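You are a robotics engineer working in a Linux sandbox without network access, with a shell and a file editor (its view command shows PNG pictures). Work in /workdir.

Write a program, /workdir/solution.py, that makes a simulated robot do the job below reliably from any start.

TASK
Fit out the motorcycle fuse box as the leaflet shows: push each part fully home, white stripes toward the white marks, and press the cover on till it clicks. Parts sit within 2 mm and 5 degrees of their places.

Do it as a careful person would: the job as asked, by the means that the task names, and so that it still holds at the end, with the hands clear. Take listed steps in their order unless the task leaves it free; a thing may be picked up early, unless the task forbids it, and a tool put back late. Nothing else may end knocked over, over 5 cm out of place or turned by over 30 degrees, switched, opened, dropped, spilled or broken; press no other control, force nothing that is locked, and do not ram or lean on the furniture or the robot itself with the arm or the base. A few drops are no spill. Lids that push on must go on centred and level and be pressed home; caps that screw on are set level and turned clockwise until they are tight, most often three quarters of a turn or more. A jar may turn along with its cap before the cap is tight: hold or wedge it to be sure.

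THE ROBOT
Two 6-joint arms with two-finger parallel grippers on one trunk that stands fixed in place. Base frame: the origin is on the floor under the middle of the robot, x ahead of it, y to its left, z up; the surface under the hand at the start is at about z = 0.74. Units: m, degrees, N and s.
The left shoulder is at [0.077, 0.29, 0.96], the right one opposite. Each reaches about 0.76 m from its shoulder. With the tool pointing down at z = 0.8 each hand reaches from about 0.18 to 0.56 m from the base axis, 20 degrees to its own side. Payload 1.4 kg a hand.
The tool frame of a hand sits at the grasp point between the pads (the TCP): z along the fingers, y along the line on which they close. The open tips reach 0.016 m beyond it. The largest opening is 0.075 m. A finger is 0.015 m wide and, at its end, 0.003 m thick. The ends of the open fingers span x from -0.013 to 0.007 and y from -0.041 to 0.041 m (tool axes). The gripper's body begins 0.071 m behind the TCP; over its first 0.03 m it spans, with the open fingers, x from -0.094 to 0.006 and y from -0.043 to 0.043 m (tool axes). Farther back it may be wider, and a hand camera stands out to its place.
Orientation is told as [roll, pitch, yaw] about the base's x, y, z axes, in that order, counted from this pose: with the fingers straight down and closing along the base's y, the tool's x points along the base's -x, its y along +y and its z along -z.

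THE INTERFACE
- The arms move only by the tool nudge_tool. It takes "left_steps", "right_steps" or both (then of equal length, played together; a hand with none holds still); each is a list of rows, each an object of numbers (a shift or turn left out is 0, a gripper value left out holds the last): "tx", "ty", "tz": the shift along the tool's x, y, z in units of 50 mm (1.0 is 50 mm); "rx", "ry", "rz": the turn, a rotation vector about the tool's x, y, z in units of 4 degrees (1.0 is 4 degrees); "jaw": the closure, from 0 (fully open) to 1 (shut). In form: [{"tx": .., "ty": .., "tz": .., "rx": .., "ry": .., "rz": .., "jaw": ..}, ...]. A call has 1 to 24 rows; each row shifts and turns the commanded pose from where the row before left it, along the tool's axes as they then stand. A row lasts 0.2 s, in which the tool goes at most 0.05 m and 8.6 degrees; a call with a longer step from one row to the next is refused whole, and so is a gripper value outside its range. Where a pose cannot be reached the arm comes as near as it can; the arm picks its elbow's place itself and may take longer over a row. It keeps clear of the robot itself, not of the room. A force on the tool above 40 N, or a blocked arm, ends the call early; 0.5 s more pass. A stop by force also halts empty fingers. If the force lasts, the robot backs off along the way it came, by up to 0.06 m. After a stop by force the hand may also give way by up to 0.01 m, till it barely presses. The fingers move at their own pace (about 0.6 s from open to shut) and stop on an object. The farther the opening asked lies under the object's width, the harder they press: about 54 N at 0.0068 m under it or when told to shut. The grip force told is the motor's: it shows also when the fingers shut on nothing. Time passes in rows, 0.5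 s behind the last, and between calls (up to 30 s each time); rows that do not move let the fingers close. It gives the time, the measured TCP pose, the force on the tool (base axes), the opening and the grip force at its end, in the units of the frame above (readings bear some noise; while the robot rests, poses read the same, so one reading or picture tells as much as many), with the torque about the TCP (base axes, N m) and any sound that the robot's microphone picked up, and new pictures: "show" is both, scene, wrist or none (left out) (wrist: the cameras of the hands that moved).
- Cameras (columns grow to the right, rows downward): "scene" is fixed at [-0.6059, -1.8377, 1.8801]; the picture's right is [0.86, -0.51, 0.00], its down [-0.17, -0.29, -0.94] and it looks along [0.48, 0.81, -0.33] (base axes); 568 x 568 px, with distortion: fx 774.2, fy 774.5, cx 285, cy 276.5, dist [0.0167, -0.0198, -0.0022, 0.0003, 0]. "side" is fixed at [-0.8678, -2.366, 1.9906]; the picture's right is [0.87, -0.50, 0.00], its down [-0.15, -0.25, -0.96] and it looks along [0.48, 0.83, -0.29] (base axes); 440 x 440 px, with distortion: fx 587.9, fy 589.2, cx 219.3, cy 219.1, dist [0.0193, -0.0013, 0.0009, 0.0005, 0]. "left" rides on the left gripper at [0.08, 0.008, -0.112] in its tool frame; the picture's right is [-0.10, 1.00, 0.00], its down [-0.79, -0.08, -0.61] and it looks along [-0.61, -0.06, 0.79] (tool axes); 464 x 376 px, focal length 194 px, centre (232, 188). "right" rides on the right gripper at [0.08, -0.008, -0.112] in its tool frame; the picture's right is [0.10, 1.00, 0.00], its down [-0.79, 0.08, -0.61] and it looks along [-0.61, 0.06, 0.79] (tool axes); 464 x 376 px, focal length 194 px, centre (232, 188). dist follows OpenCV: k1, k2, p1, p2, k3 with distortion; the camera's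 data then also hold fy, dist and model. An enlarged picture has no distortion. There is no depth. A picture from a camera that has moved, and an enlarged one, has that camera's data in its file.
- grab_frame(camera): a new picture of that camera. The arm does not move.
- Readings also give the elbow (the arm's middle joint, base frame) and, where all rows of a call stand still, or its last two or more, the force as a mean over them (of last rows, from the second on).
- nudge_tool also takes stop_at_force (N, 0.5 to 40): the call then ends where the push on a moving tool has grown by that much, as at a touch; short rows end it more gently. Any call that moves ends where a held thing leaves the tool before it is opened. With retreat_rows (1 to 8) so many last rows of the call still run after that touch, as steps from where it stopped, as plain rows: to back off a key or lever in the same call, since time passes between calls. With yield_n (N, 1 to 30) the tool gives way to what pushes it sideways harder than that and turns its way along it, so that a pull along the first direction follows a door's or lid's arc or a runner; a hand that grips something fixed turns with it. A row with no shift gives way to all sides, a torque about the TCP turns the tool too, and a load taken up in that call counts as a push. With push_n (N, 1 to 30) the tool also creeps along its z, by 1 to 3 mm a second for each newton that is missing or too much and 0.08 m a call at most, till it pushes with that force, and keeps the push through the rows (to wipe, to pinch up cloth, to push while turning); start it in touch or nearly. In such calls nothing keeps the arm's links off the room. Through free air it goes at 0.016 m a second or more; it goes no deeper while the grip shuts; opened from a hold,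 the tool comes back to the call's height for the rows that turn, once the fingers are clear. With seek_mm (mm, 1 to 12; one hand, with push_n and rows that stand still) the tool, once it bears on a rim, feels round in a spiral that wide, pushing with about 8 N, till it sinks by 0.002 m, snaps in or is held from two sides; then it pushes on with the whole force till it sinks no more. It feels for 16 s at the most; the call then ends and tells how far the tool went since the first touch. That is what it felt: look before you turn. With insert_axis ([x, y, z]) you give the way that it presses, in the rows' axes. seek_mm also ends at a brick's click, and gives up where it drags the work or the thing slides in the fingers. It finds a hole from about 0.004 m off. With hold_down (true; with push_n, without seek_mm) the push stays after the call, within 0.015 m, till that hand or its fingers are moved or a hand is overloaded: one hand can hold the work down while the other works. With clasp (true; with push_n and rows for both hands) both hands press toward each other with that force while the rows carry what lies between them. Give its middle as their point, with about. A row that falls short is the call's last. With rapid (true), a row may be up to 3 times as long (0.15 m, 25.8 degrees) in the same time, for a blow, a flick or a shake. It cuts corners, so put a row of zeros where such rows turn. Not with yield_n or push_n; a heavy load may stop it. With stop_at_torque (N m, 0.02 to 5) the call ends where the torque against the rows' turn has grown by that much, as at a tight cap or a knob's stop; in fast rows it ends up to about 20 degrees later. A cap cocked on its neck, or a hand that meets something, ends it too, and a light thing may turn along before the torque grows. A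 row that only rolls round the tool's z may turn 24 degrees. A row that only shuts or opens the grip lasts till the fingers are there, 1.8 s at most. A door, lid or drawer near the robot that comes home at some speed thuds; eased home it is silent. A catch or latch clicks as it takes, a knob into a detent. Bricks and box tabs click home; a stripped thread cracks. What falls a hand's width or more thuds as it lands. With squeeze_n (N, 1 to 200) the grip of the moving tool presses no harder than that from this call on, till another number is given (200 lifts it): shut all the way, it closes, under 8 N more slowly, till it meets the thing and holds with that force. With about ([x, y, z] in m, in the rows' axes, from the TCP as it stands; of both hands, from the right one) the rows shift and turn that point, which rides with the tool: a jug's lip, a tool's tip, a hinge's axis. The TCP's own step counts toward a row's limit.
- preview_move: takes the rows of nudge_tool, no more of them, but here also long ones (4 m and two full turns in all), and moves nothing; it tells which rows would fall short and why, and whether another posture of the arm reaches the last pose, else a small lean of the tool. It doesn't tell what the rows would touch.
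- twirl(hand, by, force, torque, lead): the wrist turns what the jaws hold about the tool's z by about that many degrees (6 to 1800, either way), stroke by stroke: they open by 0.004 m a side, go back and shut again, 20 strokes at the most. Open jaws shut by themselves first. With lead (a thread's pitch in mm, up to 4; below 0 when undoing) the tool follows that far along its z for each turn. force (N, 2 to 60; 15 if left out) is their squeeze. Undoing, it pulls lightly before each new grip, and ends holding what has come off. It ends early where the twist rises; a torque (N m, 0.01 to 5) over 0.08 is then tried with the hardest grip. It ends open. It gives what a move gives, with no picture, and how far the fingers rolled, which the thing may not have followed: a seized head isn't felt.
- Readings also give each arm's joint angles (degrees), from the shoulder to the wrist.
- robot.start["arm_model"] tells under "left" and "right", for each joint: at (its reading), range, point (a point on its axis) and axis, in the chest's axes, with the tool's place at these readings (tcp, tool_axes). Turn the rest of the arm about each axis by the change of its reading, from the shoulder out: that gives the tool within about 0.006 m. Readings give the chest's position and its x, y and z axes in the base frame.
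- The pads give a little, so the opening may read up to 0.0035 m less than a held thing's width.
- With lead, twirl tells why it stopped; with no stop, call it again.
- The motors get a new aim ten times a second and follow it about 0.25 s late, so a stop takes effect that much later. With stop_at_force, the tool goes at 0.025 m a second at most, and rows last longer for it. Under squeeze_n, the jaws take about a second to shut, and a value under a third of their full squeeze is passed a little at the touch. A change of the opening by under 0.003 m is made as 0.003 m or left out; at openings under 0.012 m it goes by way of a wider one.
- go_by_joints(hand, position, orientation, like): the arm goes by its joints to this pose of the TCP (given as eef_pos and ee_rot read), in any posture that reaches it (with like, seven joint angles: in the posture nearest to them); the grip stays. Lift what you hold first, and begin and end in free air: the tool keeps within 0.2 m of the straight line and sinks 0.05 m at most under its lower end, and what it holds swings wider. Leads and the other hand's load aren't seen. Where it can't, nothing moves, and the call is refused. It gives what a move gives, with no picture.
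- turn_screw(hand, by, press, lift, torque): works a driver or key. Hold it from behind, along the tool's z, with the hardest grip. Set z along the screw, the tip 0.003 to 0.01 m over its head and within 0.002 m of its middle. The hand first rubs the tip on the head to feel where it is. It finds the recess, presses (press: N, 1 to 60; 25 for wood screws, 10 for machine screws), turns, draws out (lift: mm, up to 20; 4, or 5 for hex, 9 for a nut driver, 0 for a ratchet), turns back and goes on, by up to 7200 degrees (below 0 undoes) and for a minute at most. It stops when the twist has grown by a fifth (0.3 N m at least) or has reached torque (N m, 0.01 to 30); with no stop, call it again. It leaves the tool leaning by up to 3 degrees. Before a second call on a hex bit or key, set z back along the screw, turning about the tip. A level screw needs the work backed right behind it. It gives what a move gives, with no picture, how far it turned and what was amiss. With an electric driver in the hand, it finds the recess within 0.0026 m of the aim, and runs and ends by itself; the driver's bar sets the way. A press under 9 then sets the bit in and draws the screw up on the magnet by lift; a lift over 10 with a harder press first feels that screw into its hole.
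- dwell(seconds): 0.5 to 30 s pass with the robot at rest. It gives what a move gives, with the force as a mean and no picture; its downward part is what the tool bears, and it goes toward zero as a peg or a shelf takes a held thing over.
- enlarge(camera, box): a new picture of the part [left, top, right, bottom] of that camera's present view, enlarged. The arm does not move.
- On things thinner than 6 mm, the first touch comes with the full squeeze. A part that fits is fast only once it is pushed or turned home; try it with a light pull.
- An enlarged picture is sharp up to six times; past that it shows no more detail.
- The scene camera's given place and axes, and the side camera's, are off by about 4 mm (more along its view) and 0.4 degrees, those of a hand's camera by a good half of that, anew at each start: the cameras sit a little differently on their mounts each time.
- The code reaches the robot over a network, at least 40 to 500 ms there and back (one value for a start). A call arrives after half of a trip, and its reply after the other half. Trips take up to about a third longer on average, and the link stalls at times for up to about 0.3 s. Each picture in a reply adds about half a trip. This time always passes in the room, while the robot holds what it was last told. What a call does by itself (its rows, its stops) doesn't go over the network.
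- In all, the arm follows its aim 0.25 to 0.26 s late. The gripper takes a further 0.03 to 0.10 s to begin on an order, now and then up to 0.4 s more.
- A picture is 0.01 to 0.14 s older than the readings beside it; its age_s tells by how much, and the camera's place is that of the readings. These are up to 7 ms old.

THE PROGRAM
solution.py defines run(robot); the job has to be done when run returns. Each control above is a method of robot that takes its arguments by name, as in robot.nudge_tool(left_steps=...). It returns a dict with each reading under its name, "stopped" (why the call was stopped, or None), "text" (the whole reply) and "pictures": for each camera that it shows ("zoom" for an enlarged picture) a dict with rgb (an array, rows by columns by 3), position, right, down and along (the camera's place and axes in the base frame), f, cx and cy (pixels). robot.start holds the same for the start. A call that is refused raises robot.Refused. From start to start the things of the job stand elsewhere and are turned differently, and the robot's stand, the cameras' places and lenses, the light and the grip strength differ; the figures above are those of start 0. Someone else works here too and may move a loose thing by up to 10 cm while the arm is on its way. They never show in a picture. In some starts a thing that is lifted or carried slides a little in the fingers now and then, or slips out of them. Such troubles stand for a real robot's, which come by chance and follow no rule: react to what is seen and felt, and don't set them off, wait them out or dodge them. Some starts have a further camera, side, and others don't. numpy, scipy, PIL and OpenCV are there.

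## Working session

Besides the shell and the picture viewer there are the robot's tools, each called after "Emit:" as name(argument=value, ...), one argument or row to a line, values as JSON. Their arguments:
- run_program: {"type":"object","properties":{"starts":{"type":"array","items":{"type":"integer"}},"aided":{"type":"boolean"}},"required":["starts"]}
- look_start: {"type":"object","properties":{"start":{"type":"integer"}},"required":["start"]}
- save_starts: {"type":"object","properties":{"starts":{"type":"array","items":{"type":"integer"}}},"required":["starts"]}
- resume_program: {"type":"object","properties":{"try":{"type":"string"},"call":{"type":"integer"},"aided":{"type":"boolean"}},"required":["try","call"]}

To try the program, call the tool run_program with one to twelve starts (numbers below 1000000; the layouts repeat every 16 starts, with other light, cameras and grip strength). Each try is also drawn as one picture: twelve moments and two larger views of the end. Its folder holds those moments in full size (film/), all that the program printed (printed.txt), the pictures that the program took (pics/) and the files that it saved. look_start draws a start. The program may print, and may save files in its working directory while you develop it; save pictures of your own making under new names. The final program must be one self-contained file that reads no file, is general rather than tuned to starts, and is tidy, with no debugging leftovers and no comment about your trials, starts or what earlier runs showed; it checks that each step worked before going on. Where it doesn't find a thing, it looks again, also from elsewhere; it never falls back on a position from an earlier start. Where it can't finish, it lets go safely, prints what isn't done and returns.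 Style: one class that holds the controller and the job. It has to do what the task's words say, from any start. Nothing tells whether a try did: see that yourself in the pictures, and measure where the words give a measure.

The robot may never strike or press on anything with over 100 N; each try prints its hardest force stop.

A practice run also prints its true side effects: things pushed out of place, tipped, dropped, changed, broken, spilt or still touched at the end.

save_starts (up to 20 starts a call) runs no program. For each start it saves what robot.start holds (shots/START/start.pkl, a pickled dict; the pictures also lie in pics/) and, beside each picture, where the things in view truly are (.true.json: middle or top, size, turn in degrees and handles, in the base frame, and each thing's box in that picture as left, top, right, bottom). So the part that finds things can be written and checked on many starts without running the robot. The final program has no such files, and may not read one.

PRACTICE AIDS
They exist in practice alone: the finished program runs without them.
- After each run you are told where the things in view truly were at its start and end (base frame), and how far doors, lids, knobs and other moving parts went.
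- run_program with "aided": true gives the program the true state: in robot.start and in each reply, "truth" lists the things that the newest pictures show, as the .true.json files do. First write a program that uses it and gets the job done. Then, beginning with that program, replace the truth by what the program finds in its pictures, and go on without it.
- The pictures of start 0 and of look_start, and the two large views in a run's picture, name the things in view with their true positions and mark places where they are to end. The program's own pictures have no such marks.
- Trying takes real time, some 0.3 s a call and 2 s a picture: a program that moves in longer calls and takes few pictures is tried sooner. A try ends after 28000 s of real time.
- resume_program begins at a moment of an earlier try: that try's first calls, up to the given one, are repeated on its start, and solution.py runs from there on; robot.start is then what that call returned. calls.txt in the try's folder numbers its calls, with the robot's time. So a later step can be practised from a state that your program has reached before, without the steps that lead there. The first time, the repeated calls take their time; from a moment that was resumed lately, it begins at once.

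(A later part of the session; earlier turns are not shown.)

Emit:
run_program(
  starts=[169,173,176,179],
  aided=true,
)

```text
start 169: the program ran to its end; ended at 1651 s after 982 calls; force stops 0; side effects: none; picture: runs/047_start169/film.png
truly, at the start (base frame, m): red blade fuse middle [0.317, 0.035, 0.742], turned 125.0 degrees; green blade fuse middle [0.313, 0.206, 0.742], turned 102.0 degrees; blue blade fuse middle [0.595, 0.292, 0.742], turned 23.0 degrees; orange blade fuse middle [0.643, 0.189, 0.742], turned -121.0 degrees; yellow blade fuse middle [0.47, 0.372, 0.742], turned 176.0 degrees; purple blade fuse middle [0.426, 0.027, 0.742], turned 145.0 degrees; black relay middle [0.538, 0.073, 0.754], turned -95.0 degrees; black relay middle [0.565, -0.475, 0.754], turned -10.0 degrees; black relay middle [0.327, -0.295, 0.754], turned 143.0 degrees; flasher can middle [0.683, 0.32, 0.755], turned -33.0 degrees; ignition module middle [0.498, -0.276, 0.752], turned -67.0 degrees; brown diode middle [0.638, 0.102, 0.746], turned 100.0 degrees; clear fuse cover middle [0.352, -0.115, 0.752], turned -124.0 degrees; fuse holder middle [0.535, 0.21, 0.748], turned -90.0 degrees; relay holder middle [0.609, -0.335, 0.748], turned -94.0 degrees
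truly, at the end (base frame, m): red blade fuse middle [0.317, 0.035, 0.742], turned 125.0 degrees; green blade fuse middle [0.313, 0.206, 0.742], turned 102.0 degrees; blue blade fuse middle [0.595, 0.292, 0.742], turned 23.0 degrees; orange blade fuse middle [0.643, 0.189, 0.742], turned -121.0 degrees; yellow blade fuse middle [0.47, 0.372, 0.742], turned 176.0 degrees; purple blade fuse middle [0.426, 0.027, 0.742], turned 145.0 degrees; black relay middle [0.562, 0.005, 0.782], turned -90.0 degrees; black relay middle [0.562, -0.095, 0.783], turned -90.0 degrees; black relay middle [0.562, -0.045, 0.782], turned -90.0 degrees; flasher can middle [0.683, 0.32, 0.755], turned -33.0 degrees; ignition module middle [0.616, -0.03, 0.791], turned -90.0 degrees; brown diode middle [0.614, -0.12, 0.779], turned -90.0 degrees; clear fuse cover middle [0.352, -0.115, 0.752], turned -124.0 degrees; fuse holder middle [0.535, 0.21, 0.748], turned -90.0 degrees; relay holder middle [0.609, -0.335, 0.748], turned -94.0 degrees
start relay: test drop
start relay: out of reach
lights relay: test drop
fan relay: test drop
[True, True, True, True, True]

start 173: the program ran to its end; ended at 5030 s after 1907 calls; force stops 0; side effects: none; picture: runs/047_start173/film.png
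truly, at the start (base frame, m): red blade fuse middle [0.355, 0.164, 0.742], turned 51.0 degrees; green blade fuse middle [0.357, 0.286, 0.742], turned -112.0 degrees; blue blade fuse middle [0.492, 0.196, 0.742], turned 143.0 degrees; orange blade fuse middle [0.333, 0.077, 0.742], turned 79.0 degrees; yellow blade fuse middle [0.41, 0.168, 0.742], turned 104.0 degrees; purple blade fuse middle [0.668, -0.038, 0.742], turned -161.0 degrees; black relay middle [0.385, -0.06, 0.754], turned -78.0 degrees; black relay middle [0.764, -0.064, 0.754], turned 29.0 degrees; black relay middle [0.479, -0.404, 0.754], turned -23.0 degrees; flasher can middle [0.585, 0.21, 0.755], turned -134.0 degrees; ignition module middle [0.616, -0.432, 0.752], turned 49.0 degrees; brown diode middle [0.412, 0.074, 0.746], turned 29.0 degrees; clear fuse cover middle [0.304, -0.169, 0.752], turned 70.0 degrees; fuse holder middle [0.535, 0.31, 0.748], turned -90.0 degrees; relay holder middle [0.545, -0.25, 0.748], turned -90.0 degrees
truly, at the end (base frame, m): red blade fuse middle [0.355, 0.164, 0.742], turned 51.0 degrees; green blade fuse middle [0.357, 0.286, 0.742], turned -112.0 degrees; blue blade fuse middle [0.492, 0.196, 0.742], turned 143.0 degrees; orange blade fuse middle [0.333, 0.077, 0.742], turned 79.0 degrees; yellow blade fuse middle [0.41, 0.168, 0.742], turned 104.0 degrees; purple blade fuse middle [0.668, -0.038, 0.742], turned -161.0 degrees; black relay middle [0.562, 0.105, 0.782], turned -90.0 degrees; black relay middle [0.562, 0.055, 0.782], turned -90.0 degrees; black relay middle [0.562, 0.005, 0.783], turned -90.0 degrees; flasher can middle [0.585, 0.21, 0.755], turned -134.0 degrees; ignition module middle [0.615, 0.07, 0.79], turned -90.0 degrees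; brown diode middle [0.614, -0.02, 0.779], turned -90.0 degrees; clear fuse cover middle [0.304, -0.169, 0.752], turned 70.0 degrees; fuse holder middle [0.535, 0.31, 0.748], turned -90.0 degrees; relay holder middle [0.545, -0.25, 0.748], turned -90.0 degrees
start relay: test drop
lights relay: test drop
lights relay: it was not found
fan relay: test drop
fan relay: the fingers missed the part
fan relay: it was not found
[True, True, True, True, True]

start 176: the program ran to its end; ended at 3989 s after 1477 calls; force stops 0; side effects: none; picture: runs/047_start176/film.png
truly, at the start (base frame, m): red blade fuse middle [0.584, 0.049, 0.742], turned 146.0 degrees; blue blade fuse middle [0.535, 0.074, 0.742], turned -63.0 degrees; orange blade fuse middle [0.366, 0.062, 0.742], turned 164.0 degrees; yellow blade fuse middle [0.647, 0.092, 0.742], turned 160.0 degrees; black relay middle [0.346, -0.029, 0.754], turned 33.0 degrees; black relay middle [0.414, -0.271, 0.754], turned -54.0 degrees; black relay middle [0.406, -0.381, 0.754], turned 33.0 degrees; flasher can middle [0.519, 0.324, 0.755], turned -34.0 degrees; ignition module middle [0.421, -0.491, 0.752], turned -148.0 degrees; brown diode middle [0.414, 0.222, 0.746], turned 95.0 degrees; clear fuse cover middle [0.35, -0.137, 0.752], turned -13.0 degrees; fuse holder middle [0.535, 0.16, 0.748], turned -90.0 degrees; relay holder middle [0.545, -0.4, 0.748], turned -90.0 degrees
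truly, at the end (base frame, m): red blade fuse middle [0.584, 0.049, 0.742], turned 146.0 degrees; blue blade fuse middle [0.535, 0.074, 0.742], turned -63.0 degrees; orange blade fuse middle [0.366, 0.062, 0.742], turned 164.0 degrees; yellow blade fuse middle [0.647, 0.092, 0.742], turned 160.0 degrees; purple blade fuse middle [0.664, -0.16, 0.742], turned -157.0 degrees; black relay middle [0.562, -0.095, 0.782], turned -91.0 degrees; black relay middle [0.562, -0.045, 0.783], turned -90.0 degrees; black relay middle [0.57, -0.131, 0.791], turned -114.0 degrees; flasher can middle [0.519, 0.324, 0.755], turned -34.0 degrees; ignition module middle [0.614, -0.08, 0.79], turned -90.0 degrees; brown diode middle [0.614, -0.17, 0.779], turned -91.0 degrees; clear fuse cover middle [0.355, -0.115, 0.752], turned -26.0 degrees; relay holder middle [0.545, -0.4, 0.748], turned -90.0 degrees
ignition module: the part is not where it was
start relay: test drop
lights relay: out of reach
fan relay: test drop
fan relay: it was not found
fan relay: the part is not where it was
fan relay: the fingers came down on something
[True, True, True, np.True_, False]

start 179: the program ran to its end; ended at 1664 s after 959 calls; force stops 0; side effects: none; picture: runs/047_start179/film.png
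truly, at the start (base frame, m): red blade fuse middle [0.704, 0.081, 0.742], turned -62.0 degrees; green blade fuse middle [0.582, 0.05, 0.742], turned -175.0 degrees; blue blade fuse middle [0.538, 0.041, 0.742], turned 165.0 degrees; orange blade fuse middle [0.401, -0.084, 0.742], turned -102.0 degrees; yellow blade fuse middle [0.456, 0.078, 0.742], turned -3.0 degrees; purple blade fuse middle [0.691, 0.037, 0.742], turned -101.0 degrees; black relay middle [0.426, -0.208, 0.754], turned 127.0 degrees; black relay middle [0.44, -0.442, 0.754], turned 75.0 degrees; black relay middle [0.621, -0.549, 0.754], turned 157.0 degrees; flasher can middle [0.357, 0.235, 0.755], turned -94.0 degrees; ignition module middle [0.44, -0.299, 0.752], turned 96.0 degrees; brown diode middle [0.481, 0.257, 0.746], turned -145.0 degrees; clear fuse cover middle [0.339, -0.114, 0.752], turned -95.0 degrees; fuse holder middle [0.585, 0.16, 0.748], turned -90.0 degrees; relay holder middle [0.595, -0.4, 0.748], turned -90.0 degrees
truly, at the end (base frame, m): red blade fuse middle [0.704, 0.081, 0.742], turned -62.0 degrees; green blade fuse middle [0.582, 0.05, 0.742], turned -175.0 degrees; blue blade fuse middle [0.538, 0.041, 0.742], turned 165.0 degrees; orange blade fuse middle [0.401, -0.084, 0.742], turned -102.0 degrees; yellow blade fuse middle [0.456, 0.078, 0.742], turned -3.0 degrees; purple blade fuse middle [0.691, 0.037, 0.742], turned -101.0 degrees; black relay middle [0.612, -0.145, 0.782], turned -89.0 degrees; black relay middle [0.612, -0.045, 0.783], turned -90.0 degrees; black relay middle [0.612, -0.095, 0.782], turned -90.0 degrees; flasher can middle [0.357, 0.235, 0.755], turned -94.0 degrees; ignition module middle [0.665, -0.08, 0.791], turned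 -90.0 degrees; brown diode middle [0.664, -0.17, 0.779], turned -90.0 degrees; clear fuse cover middle [0.339, -0.114, 0.752], turned -95.0 degrees; relay holder middle [0.595, -0.4, 0.748], turned -90.0 degrees
start relay: test drop
lights relay: out of reach
fan relay: test drop
[True, True, True, True, True]
```

```bash
cd /workdir; cp dev/solution_044.py solution.py; for d in runs/047*; do echo $d; grep -E "TEST|^> seat .*relay|!!" $d/trace.txt | cut -c1-90 | tr '\n' ';'; echo; grep -c "find .* relay" $d/trace.txt; done
```

```text
runs/047_start169
> TEST DROP start relay [4 8 40];!! TROUBLE @412 start relay test drop fit/carry_on/insert;!! TROUBLE @518 start relay out of reach fit/carry_on/insert/lift/line;> TEST DROP lights relay [2 18 40];!! TROUBLE @565 lights relay test drop fit/carry_on/insert;> seat lights relay HOME ['heard: snap'];> TEST DROP fan relay [12 4 40];!! TROUBLE @827 fan relay test drop fit/carry_on/insert;> seat fan relay HOME ['heard: snap'];
22
runs/047_start173
> TEST DROP start relay [5 -4 40];!! TROUBLE @389 start relay test drop fit/carry_on/insert;> seat start relay HOME ['heard: snap'];> TEST DROP lights relay [23 4 40];!! TROUBLE @681 lights relay test drop fit/carry_on/insert;!! TROUBLE @962 lights relay it was not found fit/fetch/find;> seat lights relay HOME ['heard: snap'];> TEST DROP fan relay [2 5 40];!! TROUBLE @1220 fan relay test drop fit/carry_on/insert;!! TROUBLE @1399 fan relay the fingers missed the part fit/fetch/move/pick_up/close_on;!! TROUBLE @1716 fan relay it was not found fit/fetch/find;> seat fan relay HOME ['heard: snap'];
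142
runs/047_start176
!! TROUBLE @299 ignition module the part is not where it was fit/fetch/pick_up/come_down_o;> TEST DROP start relay [1 -8 40];!! TROUBLE @490 start relay test drop fit/carry_on/insert;> seat start relay HOME ['heard: snap'];!! TROUBLE @796 lights relay out of reach fit/carry_on/insert/line;> seat lights relay HOME ['heard: snap'];> seat lights relay HOME [];> TEST DROP fan relay [10 -1 40];!! TROUBLE @923 fan relay test drop fit/carry_on/insert;!! TROUBLE @1226 fan relay it was not found fit/fetch/find;!! TROUBLE @1348 fan relay the part is not where it was fit/fetch/pick_up/come_down_on/tra;!! TROUBLE @1472 fan relay the fingers came down on something fit/fetch/pick_up/come_down_;
98
runs/047_start179
> TEST DROP start relay [2 -3 40];!! TROUBLE @385 start relay test drop fit/carry_on/insert;> seat start relay HOME ['heard: snap'];!! TROUBLE @683 lights relay out of reach fit/carry_on/insert/line;> seat lights relay HOME ['heard: snap'];> TEST DROP fan relay [3 -5 40];!! TROUBLE @793 fan relay test drop fit/carry_on/insert;> seat fan relay HOME ['heard: snap'];
15
```

```bash
cd /workdir && ls && ls src && wc -l src/*.py && md5sum solution.py dev/solution_044.py && cat mk
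```

```text
__pycache__
dev
mk
pics
runs
shots
solution.py
src
start0
a_math.py
b_arm.py
c_shape.py
d_model.py
e_edge.py
e_paint.py
f_grasp.py
g_core.py
h_move.py
i_plan.py
j_survey.py
j_track.py
k_steps.py
m_job.py
    82 src/a_math.py
    79 src/b_arm.py
    90 src/c_shape.py
   128 src/d_model.py
   224 src/e_edge.py
    69 src/e_paint.py
   140 src/f_grasp.py
   275 src/g_core.py
   176 src/h_move.py
   272 src/i_plan.py
   197 src/j_survey.py
   110 src/j_track.py
   211 src/k_steps.py
   223 src/m_job.py
  2276 total
74d01bbaf3bbfe20c54368bf84f3a014  solution.py
74d01bbaf3bbfe20c54368bf84f3a014  dev/solution_044.py
#!/bin/bash
# ./mk [extra files]  -> solution.py
cat src/*.py "$@" > solution.py && python3 -m py_compile solution.py
```

```bash
cd /workdir && ./mk && python3 -c "import solution" && awk 'length>130' solution.py | wc -l && md5sum solution.py && sed -n 1,680p solution.py
```

```text
0
0bf3f76a897d3797aaa0fb6003526832  solution.py
"""Fits out the motorcycle fuse box.

The hand cameras find the box and the loose parts by fitting their shapes to the edges in the pictures, and the
sightings of the box teach the errors of each arm. In the leaflet's order each part is picked up, passed to the other
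hand or laid down again until it is held upright, lined up over its socket by eye, and pushed until it snaps home.
The cover goes on last. A step that fails is met by freeing the hands, looking again and trying anew.
"""
import contextlib
import functools
import itertools
from types import SimpleNamespace as Record

import cv2
import numpy as np
from scipy.spatial import ConvexHull
from scipy.spatial.transform import Rotation

MM = 0.001
DEG = np.pi / 180
EX, EY, EZ = np.eye(3)


# ---------------------------------------------------------------- poses

def turn(vector):
    """Rotation matrix of a rotation vector."""
    return cv2.Rodrigues(np.asarray(vector, float))[0]


def turn_of(matrix):
    """Rotation vector of a rotation matrix or pose."""
    return Rotation.from_matrix(matrix[:3, :3]).as_rotvec()


def pose(rotation=None, position=None):
    out = np.eye(4)
    if rotation is not None:
        out[:3, :3] = rotation
    if position is not None:
        out[:3, 3] = position
    return out


def inverse(m):
    return pose(m[:3, :3].T, -m[:3, :3].T @ m[:3, 3])


def apply(m, points):
    return np.asarray(points) @ m[:3, :3].T + m[:3, 3]


def shifted(m, shift):
    return pose(m[:3, :3], m[:3, 3] + shift)


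def nudged(m, twist):
    """The pose shifted by twist[:3] and turned about its own origin by twist[3:]."""
    return pose(turn(twist[3:]) @ m[:3, :3], m[:3, 3] + twist[:3])


def twist_to(a, b):
    """The twist with which nudged(a, twist) is b."""
    return np.r_[b[:3, 3] - a[:3, 3], turn_of(b[:3, :3] @ a[:3, :3].T)]


def apart(a, b):
    """Distance and angle between two poses."""
    twist = twist_to(a, b)
    return np.linalg.norm(twist[:3]), np.linalg.norm(twist[3:])


def unit(vector):
    vector = np.asarray(vector, float)
    return vector / (np.linalg.norm(vector, axis=-1, keepdims=True) + 1e-12)


def frame(y_axis, z_axis):
    """Rotation matrix with these y and z axes."""
    z_axis = unit(z_axis)
    x_axis = unit(np.cross(y_axis, z_axis))
    return np.array([x_axis, np.cross(z_axis, x_axis), z_axis]).T



# ---------------------------------------------------------------- the arms

SIDES = {"left": 1, "right": -1}
LIMITS = np.array([[-148, -88, -58, -88, -88, -118], [148, 118, 85, 88, 88, 118]]) * DEG
LINKS = [((0, 0, 0), EZ), ((0.02, 0, 0), EY), ((0, 0, 0.264), EY), ((0.245, 0, 0.06), EY),
         ((0.074, 0, 0), EZ), ((0, 0, 0), EX)]
FLANGE = pose(np.array([[0, 0, 1], [0, 1, 0], [-1, 0, 0]]), (0.1663, 0, -0.044))
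FINGERS_DOWN = np.diag([-1.0, 1.0, -1.0])
PARKED = np.array([35, 5, 5, 70, 0, 0]) * DEG
STOPS = LIMITS + np.array([[-1.7, -1.7, -14, -1.7, -1.7, -1.7], [1.7] * 6]) * DEG
SLACK = np.array([0.16, 0.35, 0.12, 0.58, 0.56, 0.54]) * DEG        # how far a link trails its command
GIVE = np.array([0.28, 0.2, 0.2, 1.5, 4.5, 3.0]) * DEG              # how far a link yields to 1 N m
PLAY = np.array([0.13, 0.08, 0.02, 0.05, 0.05, 0.05]) * DEG         # how far a link trails its motor

# How large an arm's errors may be: the shift and turn of its base, its joints' zeros, the shift and turn of its tool.
ARM_DOUBTS = np.r_[np.full(3, 25 * MM), np.array([0.15, 0.15, 0.1, 3, 0.8, 0.8, 3, 2, 2]) * DEG,
                   np.full(3, 1.5 * MM), np.full(3, 0.25 * DEG)]


def shoulder(side):
    return np.array([0.06, 0.3 * side, 0.96])


def arm_chain(side, joints):
    """The tool's pose, and a point and the direction of each joint's axis."""
    rotation, point, points, axes = np.eye(3), shoulder(side), [], []
    for (offset, axis), angle in zip(LINKS, joints):
        point = point + rotation @ offset
        points.append(point)
        axes.append(rotation @ axis)
        rotation = rotation @ turn(axis * angle)
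    return pose(rotation, point) @ FLANGE, np.array(points), np.array(axes)


def arm_pose(side, joints):
    return arm_chain(side, joints)[0]


def arm_joints(side, poses):
    """Joint angles, elbow up, for one tool pose or a stack of them; not-a-number where the arm is too short."""
    x, y, z, place = (np.moveaxis(poses[..., :3, k], -1, 0) for k in range(4))
    wrist = ((place - 0.1663 * z - 0.044 * x).T - shoulder(side)).T
    swing = np.arctan2(wrist[1], wrist[0])
    cos, sin = np.cos(swing), np.sin(swing)
    pitch = np.arctan2(-z[2], cos * z[0] + sin * z[1])
    yaw = np.arcsin(np.clip(cos * z[1] - sin * z[0], -1, 1))
    normal = np.array([cos * np.sin(pitch), sin * np.sin(pitch), np.cos(pitch)])
    roll = np.arctan2((normal * y).sum(axis=0), -(normal * x).sum(axis=0))
    out = np.hypot(wrist[0], wrist[1]) - 0.02 - 0.074 * np.cos(pitch)
    up = wrist[2] + 0.074 * np.sin(pitch)
    upper, fore = 0.264, np.hypot(0.245, 0.06)
    bend = (out ** 2 + up ** 2 - upper ** 2 - fore ** 2) / (2 * upper * fore)
    bend = np.where(np.abs(bend) <= 1, np.arccos(np.clip(bend, -1, 1)), np.nan)
    lean = np.arctan2(out, up) - np.arctan2(fore * np.sin(bend), upper + fore * np.cos(bend))
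    elbow = bend - np.arctan2(0.245, 0.06)
    return np.stack([swing, lean, elbow, pitch - lean - elbow, yaw, roll], axis=-1)


def read_pose(reading, name):
    angles = Rotation.from_euler("xyz", reading[name + "_ee_rot"], degrees=True)
    return pose(angles.as_matrix() @ FINGERS_DOWN, reading[name + "_eef_pos"])


def camera_pose(picture):
    axes = np.array([picture["right"], picture["down"], picture["along"]]).T
    return pose(Rotation.from_matrix(axes).as_matrix(), picture["position"])


def rows_between(a, b):
    """The row of nudge_tool that takes the commanded pose from a to b."""
    step = inverse(a) @ b
    values = np.r_[step[:3, 3] / 0.05, turn_of(step) / (4 * DEG)]
    return dict(zip(("tx", "ty", "tz", "rx", "ry", "rz"), map(float, values)))


def jaw_for(opening):
    return float(np.clip(1 - opening / 0.075, 0, 1))

# ---------------------------------------------------------------- shapes, made of convex pieces

def piece(points, paint=None):
    """A convex solid, or a flat patch, from its corners in mm. Only painted pieces are looked for."""
    points = np.unique(np.round(np.array(points, float), 6), axis=0) * MM
    planes = None
    if np.ptp(points, axis=0).min() > 1e-6:
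        planes = np.unique(np.round(ConvexHull(points).equations, 7), axis=0)
    return Record(points=points, planes=planes, paint=paint)


def block(xs, ys, zs, paint=None, bevel=0.0):
    """A block between these bounds in mm, with bevelled edges."""
    points = []
    for ends in itertools.product((0, 1), repeat=3):
        corner = np.array([bounds[end] for bounds, end in zip((xs, ys, zs), ends)], float)
        inward = bevel * (1 - 2 * np.array(ends))
        points += [corner + inward * (1 - axis) for axis in np.eye(3)]
    return piece(points, paint)


def around(middle, size):
    return middle - size / 2, middle + size / 2


def drum(rings, paint=None, middle=(0, 0), sides=40):
    """A solid of revolution about z from its (radius, height) rings in mm."""
    angles = np.arange(sides) * 2 * np.pi / sides
    return piece([(middle[0] + r * np.cos(a), middle[1] + r * np.sin(a), z)
                  for r, z in rings for a in angles], paint)


def shape(pieces, slants=()):
    """A rigid thing. Slants are the normals of its large faces that lie askew."""
    solids = [p for p in pieces if p.planes is not None]
    corners = np.vstack([p.points for p in solids])
    middle = (corners.min(axis=0) + corners.max(axis=0)) / 2
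    return Record(pieces=pieces, solids=solids, points=np.vstack([p.points for p in pieces]),
                  planes=np.vstack([p.planes for p in solids]), corners=corners,
                  first_planes=np.cumsum([0] + [len(p.planes) for p in solids[:-1]]),
                  first_corners=np.cumsum([0] + [len(p.points) for p in solids[:-1]]),
                  axes=unit([EX, EY, EZ, *slants]), middle=middle,
                  radius=np.linalg.norm(corners - middle, axis=1).max())


def gaps(a, place_a, b, place_b):
    """For each solid of shape a (rows) and of shape b (columns), a distance that they are at least apart."""
    axes_a, axes_b = a.axes @ place_a[:3, :3].T, b.axes @ place_b[:3, :3].T
    u, v = axes_a[:4, None], axes_b[:4]
    across = (u[..., [1, 2, 0]] * v[..., [2, 0, 1]] - u[..., [2, 0, 1]] * v[..., [1, 2, 0]]).reshape(-1, 3)
    lengths = np.sqrt((across ** 2).sum(axis=1))
    axes = np.vstack([axes_a, axes_b, across[lengths > 0.05] / lengths[lengths > 0.05, None]])
    spans = []
    for body, place in ((a, place_a), (b, place_b)):
        along = apply(place, body.corners) @ axes.T
        spans.append([edge.reduceat(along, body.first_corners) for edge in (np.minimum, np.maximum)])
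    (low_a, high_a), (low_b, high_b) = spans
    return np.maximum(low_a[:, None] - high_b, low_b - high_a[:, None]).max(axis=2)


def room(body, place, things):
    """How far each solid of a shape is at least from the (shape, pose) pairs, up to 0.1 m."""
    least, middle = np.full(len(body.solids), 0.1), apply(place, body.middle)
    for other, other_place in things:
        if np.linalg.norm(apply(other_place, other.middle) - middle) < body.radius + other.radius + 0.03:
            least = np.minimum(least, gaps(body, place, other, other_place).min(axis=1))
    return least


def ray_spans(body, eye, points):
    """Where rays from the eye (0) through the points (1) enter and leave each solid of a shape."""
    start = body.planes[:, :3] @ eye + body.planes[:, 3]
    slope = (points - eye) @ body.planes[:, :3].T
    slope[np.abs(slope) < 1e-12] = 1e-12
    meet = -start / slope
    enter = np.maximum.reduceat(np.where(slope < 0, meet, -9.0), body.first_planes, axis=1)
    leave = np.minimum.reduceat(np.where(slope > 0, meet, 9.0), body.first_planes, axis=1)
    return enter, leave


def hidden_by(things, eye, points):
    """Which points are hidden from the eye by any of the (shape, pose) pairs."""
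    hidden, near = np.zeros(len(points), bool), 0.03 / np.linalg.norm(points - eye, axis=1)[:, None]
    for body, place in things:
        back = inverse(place)
        enter, leave = ray_spans(body, apply(back, eye), apply(back, points))
        hidden |= ((enter < leave) & (enter < 0.998) & (enter > near)).any(axis=1)
    return hidden



# ---------------------------------------------------------------- the things of the job, in mm
#
# The box's frame lies on the table, with the fuse strip along y and the white marks toward -x.
# A part's frame lies in the middle of its underside and has the box's axes when the part sits home.

TABLE = 0.74
SOCKET_TOP = 34
ON_BOX = TABLE + SOCKET_TOP * MM
STRIP_X = -42
KEYED = ("module", "relay", "flasher")
TRIM = ("metal", "white")       # the paints of blades and stripes
FUSE_COLOURS = ("red", "green", "blue", "orange", "yellow", "purple")

# The colour steps, inside minus outside, that the outline of each paint may make. Others may step any way.
CONTRAST = {paint: np.array(steps, np.float32).reshape(-1, 3).T for paint, steps in {
    "light": (0.33, 0.33, 0.33), "slot": (-0.33, -0.33, -0.33), "black": (-0.33, -0.33, -0.33),
    "white": (0.4, 0.3, 0.25), "brown": [(0.6, -1.1, 0.1), (1, -0.7, -0.2)], "red": (0.7, -0.5, -0.3),
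    "green": (-0.6, 0.7, -0.2), "blue": (-0.55, -0.1, 0.65), "orange": (0.65, -0.1, -0.6),
    "yellow": (0.4, 0.35, -0.75), "purple": (0.25, -0.75, 0.5), "slate": (-0.7, -0.3, 0.4),
    "clear": [(-1.3, 0, 1.4), (0.3, 0.33, 0.37)], "paper": [(-1, 0, 1.2), (0.4, 0.4, 0.4)]}.items()}

# Blades as (x, y, whether the blade's width runs along x).
BLADES = {"module": [(2, y, True) for y in (17, 9, 1, -16)],
          "diode": [(0, y, True) for y in (5, -5)],
          "relay": [(8, 0, False), (-7, 0, True), (0, 8.5, True), (0, -8.5, True)],
          "flasher": [(6, 0, False), (-5, 0, True)],
          "fuse": [(x, 0, True) for x in (4.6, -4.6)]}

# The leaflet's order: name, kind, paint, and the middle of the socket.
LEAFLET = [("ignition module", "module", "blue", 62, 40), ("diode", "diode", "brown", 62, -50),
           ("start relay", "relay", "black", 10, 75), ("lights relay", "relay", "black", 10, 25),
           ("fan relay", "relay", "black", 10, -25), ("flasher", "flasher", "can", 10, -75),
           *((colour + " fuse", "fuse", colour, STRIP_X, 65 - 26 * i) for i, colour in enumerate(FUSE_COLOURS)),
           ("cover", "cover", "clear", STRIP_X, 0)]


def blades(kind, width, length):
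    sections = ((0, width, 0.8), (1.5 - length, width, 0.8), (-length, width - 1.6, 0.3))
    return [piece([(x + a * (wide if along else thick), y + b * (thick if along else wide), z)
                   for z, wide, thick in sections for a in (-0.5, 0.5) for b in (-0.5, 0.5)], "metal")
            for x, y, along in BLADES[kind]]


def stripe(face, top):
    return block((face - 0.4, face + 4), (-8, 8), (top - 8, top + 0.4), "white")


def part_shape(kind, paint):
    if kind == "module":
        return shape([block((-12, 12), (-27, 27), (0, 42), paint, 2), stripe(-12, 42), *blades(kind, 6.3, 10)])
    if kind == "diode":
        return shape([block((-6.5, 6.5), (-10, 10), (0, 17), paint, 1), *blades(kind, 6.3, 8)])
    if kind == "relay":
        return shape([block((-14, 14), (-14, 14), (0, 26), paint, 1.5), stripe(-14, 26), *blades(kind, 6.3, 10)])
    if kind == "flasher":
        return shape([drum([(15, 5), (15, 32.5), (13.5, 34)], paint), stripe(-14.8, 34),
                      drum([(15.1, 0), (15.1, 5)], "black"), *blades(kind, 6.3, 10.2)])
    if kind == "fuse":
        return shape([block((-9.15, 9.15), (-2.3, 2.3), (0, 10.9), paint, 0.4),
                      block((-9.55, 9.55), (-2.7, 2.7), (10.4, 12.4), paint, 0.4), *blades(kind, 5.2, 6.8)])
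    if kind == "cover":
        return shape([block((-17.5, 17.5), (-79.5, 79.5), (-8, 16), paint)])
    length, width = {"fuse holder": (160, 130), "relay holder": (140, 170)}[kind]
    return shape([block(around(0, length), around(0, width), (0, 16), paint)])


def faceted_relay():
    """A relay as it shows on the black box: less by its outline than by the edges between its faces."""
    ends, flats = [(-14, 14), (-14, 14), (0, 26)], [(-12.5, 12.5), (-12.5, 12.5), (1.5, 24.5)]
    faces = [block(*flats[:k], (end, end), *flats[k + 1:], "face") for k in range(3) for end in ends[k]]
    return shape([block(*ends, "dark", 1.5), stripe(-14, 26), *blades("relay", 6.3, 10), *faces])


def leaflet_shape():
    """The board, with the middle of its lower edge at the origin, and its stand."""
    return shape([piece([(x + behind, y, z) for x, z in ((0, 2), (134, 265)) for y in (-210, 210) for behind in (0, 3)], "paper"),
                  piece([(x, y, z) for x, z in ((8, 0), (134, 250), (193, 0)) for y in (-170, 170)])], [(-0.89, 0, 0.45)])


def box_shape():
    level = (SOCKET_TOP, SOCKET_TOP)
< truncated lines 337-406 >
...t, width = view.rgb.shape[:2]
    return ((pixels >= margin) & (pixels <= np.array([width, height]) - 1 - margin)).all(axis=-1)


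def sample(image, pixels):
    pixels = pixels.astype(np.float32)
    return cv2.remap(image, pixels[..., 0], pixels[..., 1], cv2.INTER_LINEAR, borderMode=cv2.BORDER_REPLICATE)


def outline(body, place, view, spacing):
    """Points along the visible outlines of a shape's painted pieces, with their outward normals."""
    eye = apply(inverse(place), view.camera[:3, 3])
    all_pixels, all_depths = project(view, apply(place, body.points))
    starts, ends, owners, first = [], [], [], 0
    for index, part in enumerate(body.pieces):
        own = slice(first, first + len(part.points))
        first = own.stop
        if part.paint and all_depths[own].min() > 0.015:
            hull = own.start + cv2.convexHull(all_pixels[own].astype(np.float32), returnPoints=False)[:, 0]
            starts.append(hull)
            ends.append(np.r_[hull[1:], hull[0]])
            owners.append(np.full(len(hull), index))
    if not starts:
        return None
    starts, ends, owners = map(np.concatenate, (starts, ends, owners))
    along = all_pixels[ends] - all_pixels[starts]
    lengths = np.linalg.norm(along, axis=1)
    counts = np.minimum(np.ceil((lengths - 1.5) / spacing), 80).clip(0).astype(int)
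    side = np.repeat(np.arange(len(counts)), counts)
    share = ((np.arange(len(side)) - np.repeat(np.cumsum(counts) - counts, counts) + 0.5) / counts[side])[:, None]
    local = body.points[starts[side]] * (1 - share) + body.points[ends[side]] * share
    normals = unit(along[side][:, ::-1] * [1, -1])
    owners, weights = owners[side], np.minimum(lengths[side] / counts[side] / spacing, 1.0)
    pixels = project(view, apply(place, local))[0]
    keep = inside(view, pixels)
    if not keep.any():
        return None
    local, normals, owners, weights, pixels = (a[keep] for a in (local, normals, owners, weights, pixels))
    paints = np.array([p.paint or "" for p in body.pieces])[owners]
    # An outline shows only where the ray just outside it is free and meets no like-painted piece behind.
    ranges = np.linalg.norm(local - eye, axis=1)[:, None]

    def beside(step):
        return view.camera[:3, 3] + sight(view, pixels + step * normals) * ranges

    enter, leave = ray_spans(body, eye, apply(inverse(place), beside(1)))
    same = paints[:, None] == np.array([p.paint or "" for p in body.solids])
    keep = ~((enter < leave) & (leave > 0) & (same | (enter < 1 - 0.8 * MM / ranges))).any(axis=1)
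    for step in (-3, 3):
        keep &= ~hidden_by(view.blockers, view.camera[:3, 3], beside(step))
    if not keep.any():
        return None
    return Record(local=local[keep], pixels=pixels[keep], normals=normals[keep], weights=weights[keep], paints=paints[keep])


def edge_strength(paints, step, level):
    """How well colour steps (inside minus outside) suit the outlines of pieces with these paints."""
    strength = np.zeros(step.shape[:-1], np.float32)
    for paint in set(paints):
        own = paints == paint
        contrast = CONTRAST.get(paint)
        if contrast is None:
            grey = step[own].mean(axis=-1)
            strength[own] = np.sqrt(grey ** 2 + 3 * ((step[own] - grey[..., None]) ** 2).sum(axis=-1))
        else:
            strength[own] = (step[own] @ contrast).max(axis=-1)
    return strength / (level + 25)


def find_edges(view, line, reach):
    """For each outline point, the offset in pixels to the best edge along its normal, and its strength."""
    offsets = np.arange(-reach - 2, reach + 3)
    tangents = line.normals[:, ::-1] * [1, -1]
    track = line.pixels[:, None] + offsets[:, None] * line.normals[:, None]
    colours = sum(sample(view.rgb, track + t * tangents[:, None]) for t in (-1.2, 0, 1.2)) / 3
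    step = colours[:, :-2] - colours[:, 2:]
    strength = edge_strength(line.paints, step, colours.mean(axis=(1, 2))[:, None])
    middle = strength[:, 1:-1]
    peak = (middle >= strength[:, :-2]) & (middle > strength[:, 2:]) & (middle > 0)
    merit = np.where(peak, np.sqrt(middle.clip(0, 0.3)) * np.exp(-0.5 * (offsets[2:-2] / (0.8 * reach)) ** 2), 0)
    rows, best = np.arange(len(merit)), merit.argmax(axis=1)
    left, top, right = (strength[rows, best + k] for k in range(3))
    fine = 0.5 * (left - right) / np.minimum(left - 2 * top + right, -1e-6)
    return offsets[2:-2][best] + fine.clip(-0.5, 0.5), np.where(merit[rows, best] > 0, top, 0)


def pixel_slopes(view, line, place):
    """How far each outline point moves along its normal, in pixels, for a twist of the shape."""
    points = apply(place, line.local)
    local = (points - view.camera[:3, 3]) @ view.camera[:3, :3]
    push = np.c_[line.normals, -(line.normals * local[:, :2]).sum(axis=1) / local[:, 2]] * view.f / local[:, 2:]
    push = push @ view.camera[:3, :3].T
    return np.c_[push, np.cross(points - place[:3, 3], push)]


def belief(shift, tilt, axes=None):
    """Information matrix of a pose known to within these spreads (mm, degrees) along the given axes."""
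    spreads = np.r_[np.ones(3) * shift * MM, np.ones(3) * tilt * DEG]
    axes = np.kron(np.eye(2), np.eye(3) if axes is None else axes[:3, :3])
    return axes @ np.diag(spreads ** -2.0) @ axes.T


def fit_edges(body, place, views, prior, expected=None, reaches=(6, 4, 3, 2), spacing=5):
    """Refines a pose so that the shape's outlines lie on edges. Gives the pose, its information and support."""
    expected = place if expected is None else expected
    result = Record(pose=place, info=prior, support=0.0, count=0.0, by_paint={})
    for reach in reaches:
        slopes, offsets, strengths, weights, paints = [], [], [], [], []
        for view in views:
            line = outline(body, place, view, spacing)
            if line is not None:
                offset, strength = find_edges(view, line, reach)
                slopes.append(pixel_slopes(view, line, place))
                offsets.append(offset)
                strengths.append(strength)
                weights.append(line.weights)
                paints.append(line.paints)
        if not slopes:
            return result
        slopes, offsets, strengths, weights, paints = map(
            np.concatenate, (slopes, offsets, strengths, weights, paints))
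        clear = (strengths.clip(0, 0.12) / 0.12) ** 2
        pull, twist = twist_to(place, expected), np.zeros(6)
        for scale in np.geomspace(0.7 * reach, max(0.6, 0.25 * reach), 5):
            trust = weights * clear / (1 + ((offsets - slopes @ twist) / scale) ** 2) ** 2
            info = prior + (slopes.T * trust) @ slopes
            twist = np.linalg.solve(info, slopes.T @ (trust * offsets) + prior @ pull)
        place = nudged(place, twist)
        hits = weights * np.sqrt(clear) * np.exp(-0.5 * (offsets - slopes @ twist) ** 2)
        result = Record(pose=place, info=info, support=hits.sum() / weights.sum(), count=weights.sum(),
                        by_paint={p: (hits[paints == p].sum(), weights[paints == p].sum()) for p in set(paints)})
    return result


def evidence(fit):
    """Outline that a fit explains counts for it, and outline that it does not find against it."""
    return sum((hits - 0.45 * count) * (0.3 if paint == "can" else 1) for paint, (hits, count) in fit.by_paint.items())


def edge_maps(view, paint, shrink):
    """Strength of this paint's outline at each pixel of the shrunk picture, for twelve outward directions."""
    if (paint, shrink) not in view.cache:
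        small = cv2.resize(view.rgb, None, fx=1 / shrink, fy=1 / shrink, interpolation=cv2.INTER_AREA)
        small = cv2.GaussianBlur(small, (0, 0), 0.6)
        level = cv2.blur(small.mean(axis=2), (7, 7))
        dx, dy = (cv2.Sobel(small, -1, a, 1 - a, scale=0.25) for a in (1, 0))
        maps = np.array([edge_strength(np.array([paint]), -(np.cos(a) * dx + np.sin(a) * dy)[None], level)[0]
                         for a in np.arange(12) * np.pi / 6])
        across = np.abs(np.roll(maps, 3, axis=0))
        maps = ((maps - 0.6 * across).clip(0, 0.2) / 0.2).astype(np.float32)
        view.cache[paint, shrink] = np.array([cv2.GaussianBlur(m, (0, 0), 0.8) for m in maps])
    return view.cache[paint, shrink]


def slide_search(body, place, view, radius, shrink):
    """Slides a shape across the line of sight by up to radius pixels. Gives the best score and pose."""
    line = outline(body, place, view, 2.5 * shrink)
    if line is None:
        return 0.0, place
    span = int(np.ceil(radius / shrink))
    cells = np.round((line.pixels + 0.5) / shrink - 0.5).astype(int)
    ways = np.round(np.arctan2(line.normals[:, 1], line.normals[:, 0]) * 6 / np.pi).astype(int) % 12
    total = np.zeros((2 * span + 1, 2 * span + 1), np.float32)
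    for paint in set(line.paints):
        if (paint, shrink, span) not in view.cache:
            view.cache[paint, shrink, span] = np.pad(edge_maps(view, paint, shrink),
                                                     ((0, 0), (span, span + 1), (span, span + 1)))
        maps = view.cache[paint, shrink, span]
        for i in np.flatnonzero(line.paints == paint):
            u, v = cells[i]
            total += line.weights[i] * maps[ways[i], v:v + 2 * span + 1, u:u + 2 * span + 1]
    steps = np.arange(-span, span + 1)
    total *= 1 - 0.1 * (steps[:, None] ** 2 + steps ** 2) / span ** 2
    v, u = np.unravel_index(total.argmax(), total.shape)
    pivot = apply(place, line.local).mean(axis=0)
    pixel = project(view, pivot)[0]
    before, after = sight(view, pixel), sight(view, pixel + shrink * np.array([u - span, v - span]))
    shift = (after - before) * np.linalg.norm(pivot - view.camera[:3, 3])
    return total[v, u] / (line.weights.sum() + 5), shifted(place, shift)


def convincing(part, fit):
    return fit.count > FEW_EDGES and fit.support > (0.45 if part.kind in ("flasher", "cover") else 0.55)


def best_roll(part, fit, view, prior):
    """Refits a part whose body looks the same when rolled, where its stripe and blades show that it is rolled."""
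    rolls, margin = ROLLS.get(part.kind, ((), 0))
    fits = [fit_edges(part.shape, fit.pose @ pose(turn(roll * DEG * EZ)), [view], prior, None, CLOSING_IN[1:], 4)
            for roll in rolls]
    return max([fit] + [rolled for rolled in fits if evidence(rolled) > evidence(fit) + margin], key=evidence)


def look_alikes(part, fits, view, prior):
    """Takes the best unlike fits of a cube or a can through all the turns that leave its body as it was."""
    turns, count = (CUBE_TURNS, 1) if part.kind == "relay" else ([turn(roll * DEG * EZ) for roll in range(0, 360, 15)], 3)
    places = [fit.pose for fit in sorted(fits, key=lambda fit: (0.45 - fit.support) * fit.count)]
    places = [place for k, place in enumerate(places) if all(place[:3, 2] @ other[:3, 2] < 0.9 for other in places[:k])]
    return [fit_edges(part.shape, place @ pose(rotation, part.middle - rotation @ part.middle), [view], prior,
                      None, CLOSING_IN, 4) for place in places[:count] for rotation in turns]


# ---------------------------------------------------------------- telling paints apart

GREY = np.array([0.917, 0.974, 1.12])
# Each paint's colour as a multiple of the table's.
COLOURS = {"table": (1, 1, 1), "grey": GREY, "red": (1.21, 0.43, 0.45), "green": (0.51, 1.17, 0.79),
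           "blue": (0.45, 0.78, 1.5), "orange": (1.47, 1.05, 0.65), "yellow": (1.55, 1.46, 0.69),
           "purple": (0.93, 0.62, 1.37), "brown": (0.78, 0.61, 0.56)}
# The paints without colour differ by their brightness, as a multiple of the table's.
GREYS = {"black": (0, 0.68), "slate": (0.58, 0.98), "clear": (0.8, 1.3), "can": (0, 9)}


def tones(ratios):
    """Two measures of hue and a weak one of brightness."""
    logs = np.log(ratios)
    return np.stack([logs[..., 0] - logs[..., 1], logs[..., 2] - logs[..., 1], 0.25 * logs.mean(axis=-1)], axis=-1)


def swatches():
    """The tones that each paint may take in shade and under glare, and the paint of each."""
    shades = {"table": (0.35, 0.5, 0.7, 1, 1.3), "grey": np.geomspace(0.15, 2.2, 10)}
    found = [(paint, np.array(colour) * shade + GREY * glare) for paint, colour in COLOURS.items()
             for shade in shades.get(paint, (0.6, 0.8, 1.1))
             for glare in ((0,) if paint in shades else (0, 0.15) if paint == "brown" else (0, 0.15, 0.4, 0.8))]
    return tones(np.array([colour for _, colour in found])).astype(np.float32), np.array([paint for paint, _ in found])


SWATCH_TONES, SWATCH_PAINTS = swatches()


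def painted(view, paint):
    """Which pixels of the picture, halved in size, show this paint."""
    if "paints" not in view.cache:
        small = cv2.GaussianBlur(cv2.resize(view.rgb, None, fx=0.5, fy=0.5, interpolation=cv2.INTER_AREA), (0, 0), 0.5)
        ratios = (small + 6) / (view.table + 6)
        bare = np.linalg.norm(tones(ratios)[..., :2], axis=-1) < 0.06
        if bare.mean() > 0.05:
            ratios = ratios / np.median(ratios[bare], axis=0)
        nearness = 2 * tones(ratios) @ SWATCH_TONES.T - (SWATCH_TONES ** 2).sum(axis=1)
        view.cache["paints"] = SWATCH_PAINTS[nearness.argmax(axis=-1)], ratios.mean(axis=-1)
    paints, brightness = view.cache["paints"]
    if paint in GREYS:
        return (paints == "grey") & (brightness > GREYS[paint][0]) & (brightness < GREYS[paint][1])
    return paints == paint


def silhouettes(view, things):
    """Which pixels of the picture, halved in size, are covered by these (shape, pose) pairs."""
    mask = np.zeros(np.array(view.rgb.shape[:2]) // 2, np.uint8)
    for body, place in things:
        for solid in body.solids:
            pixels, depths = project(view, apply(place, solid.points))
            if depths.min() > 0.01:
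                cv2.fillConvexPoly(mask, cv2.convexHull(np.round(pixels / 2).clip(-9999, 9999).astype(np.int32)), 1)
    return mask > 0


def shows_paint(view, thing, place):
    """Whether a thing at this pose would cover pixels of its own paint."""
    painted_solids = Record(solids=[solid for solid in thing.shape.solids if solid.paint not in TRIM])
    mask = silhouettes(view, [(painted_solids, place)]) & ~silhouettes(view, view.hands)
    return painted(view, "grey" if thing.paint in GREYS else thing.paint)[mask].sum() > 0.4 * mask.sum()


def at_height(view, pixels, height):
    """Where the rays through pixels come down to a height."""
    rays, eye = sight(view, pixels), view.camera[:3, 3]
    return eye + rays * ((height - eye[2]) / np.minimum(rays[..., 2:], -0.05))


# ---------------------------------------------------------------- ways to hold a part

PAD = np.array([(7, 15), (-4, 15), (-16.5, 0), (-25, -13), (7, -13)]) * MM      # a finger's inner face: tool x, z
PAD_SIDES = ConvexHull(PAD).equations
TIPS = np.array([(7, 15.8), (-3.9, 15.8), (-16.6, 0), (-27, -13), (7.5, -13)]) * MM
HAND_MARGINS = np.array([0, 0, 1, 1, 2.5, 2.5, 4, 5, 5, 5]) * MM                # for each solid of a gripper
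```

```bash
cd /workdir && python3 - <<'E'
import ast,re,collections
s=open('solution.py').read()
t=ast.parse(s)
names=[]
for n in t.body:
    if isinstance(n,(ast.FunctionDef,ast.ClassDef)): names.append(n.name)
    if isinstance(n,ast.Assign):
        for x in ast.walk(n):
            if isinstance(x,ast.Name) and isinstance(x.ctx,ast.Store) and x.id.isupper(): names.append(x.id)
    if isinstance(n,ast.ClassDef):
        for m in n.body:
            if isinstance(m,ast.FunctionDef): names.append(m.name)
for k in names:
    if len(re.findall(r'\b'+k+r'\b',s))<2: print('unused',k)
print([n.name for n in t.body if isinstance(n,ast.ClassDef)])
E
grep -n "print(\|open(\|truth\|imwrite" solution.py; python3 -m pyflakes solution.py 2>&1 | head; cp solution.py dev/solution_048.py; cp -r src dev/src_048
```

```text
unused __init__
unused run
['Trouble', 'FuseBoxFitter']
2102:                print(f"{part.name if part else step.__name__}: {str(trouble).partition(';')[0]}")
2272:        print("Not done: " + ", ".join(missing) if missing else "All parts are home and the cover is on.")
python3.13: No module named pyflakes
```

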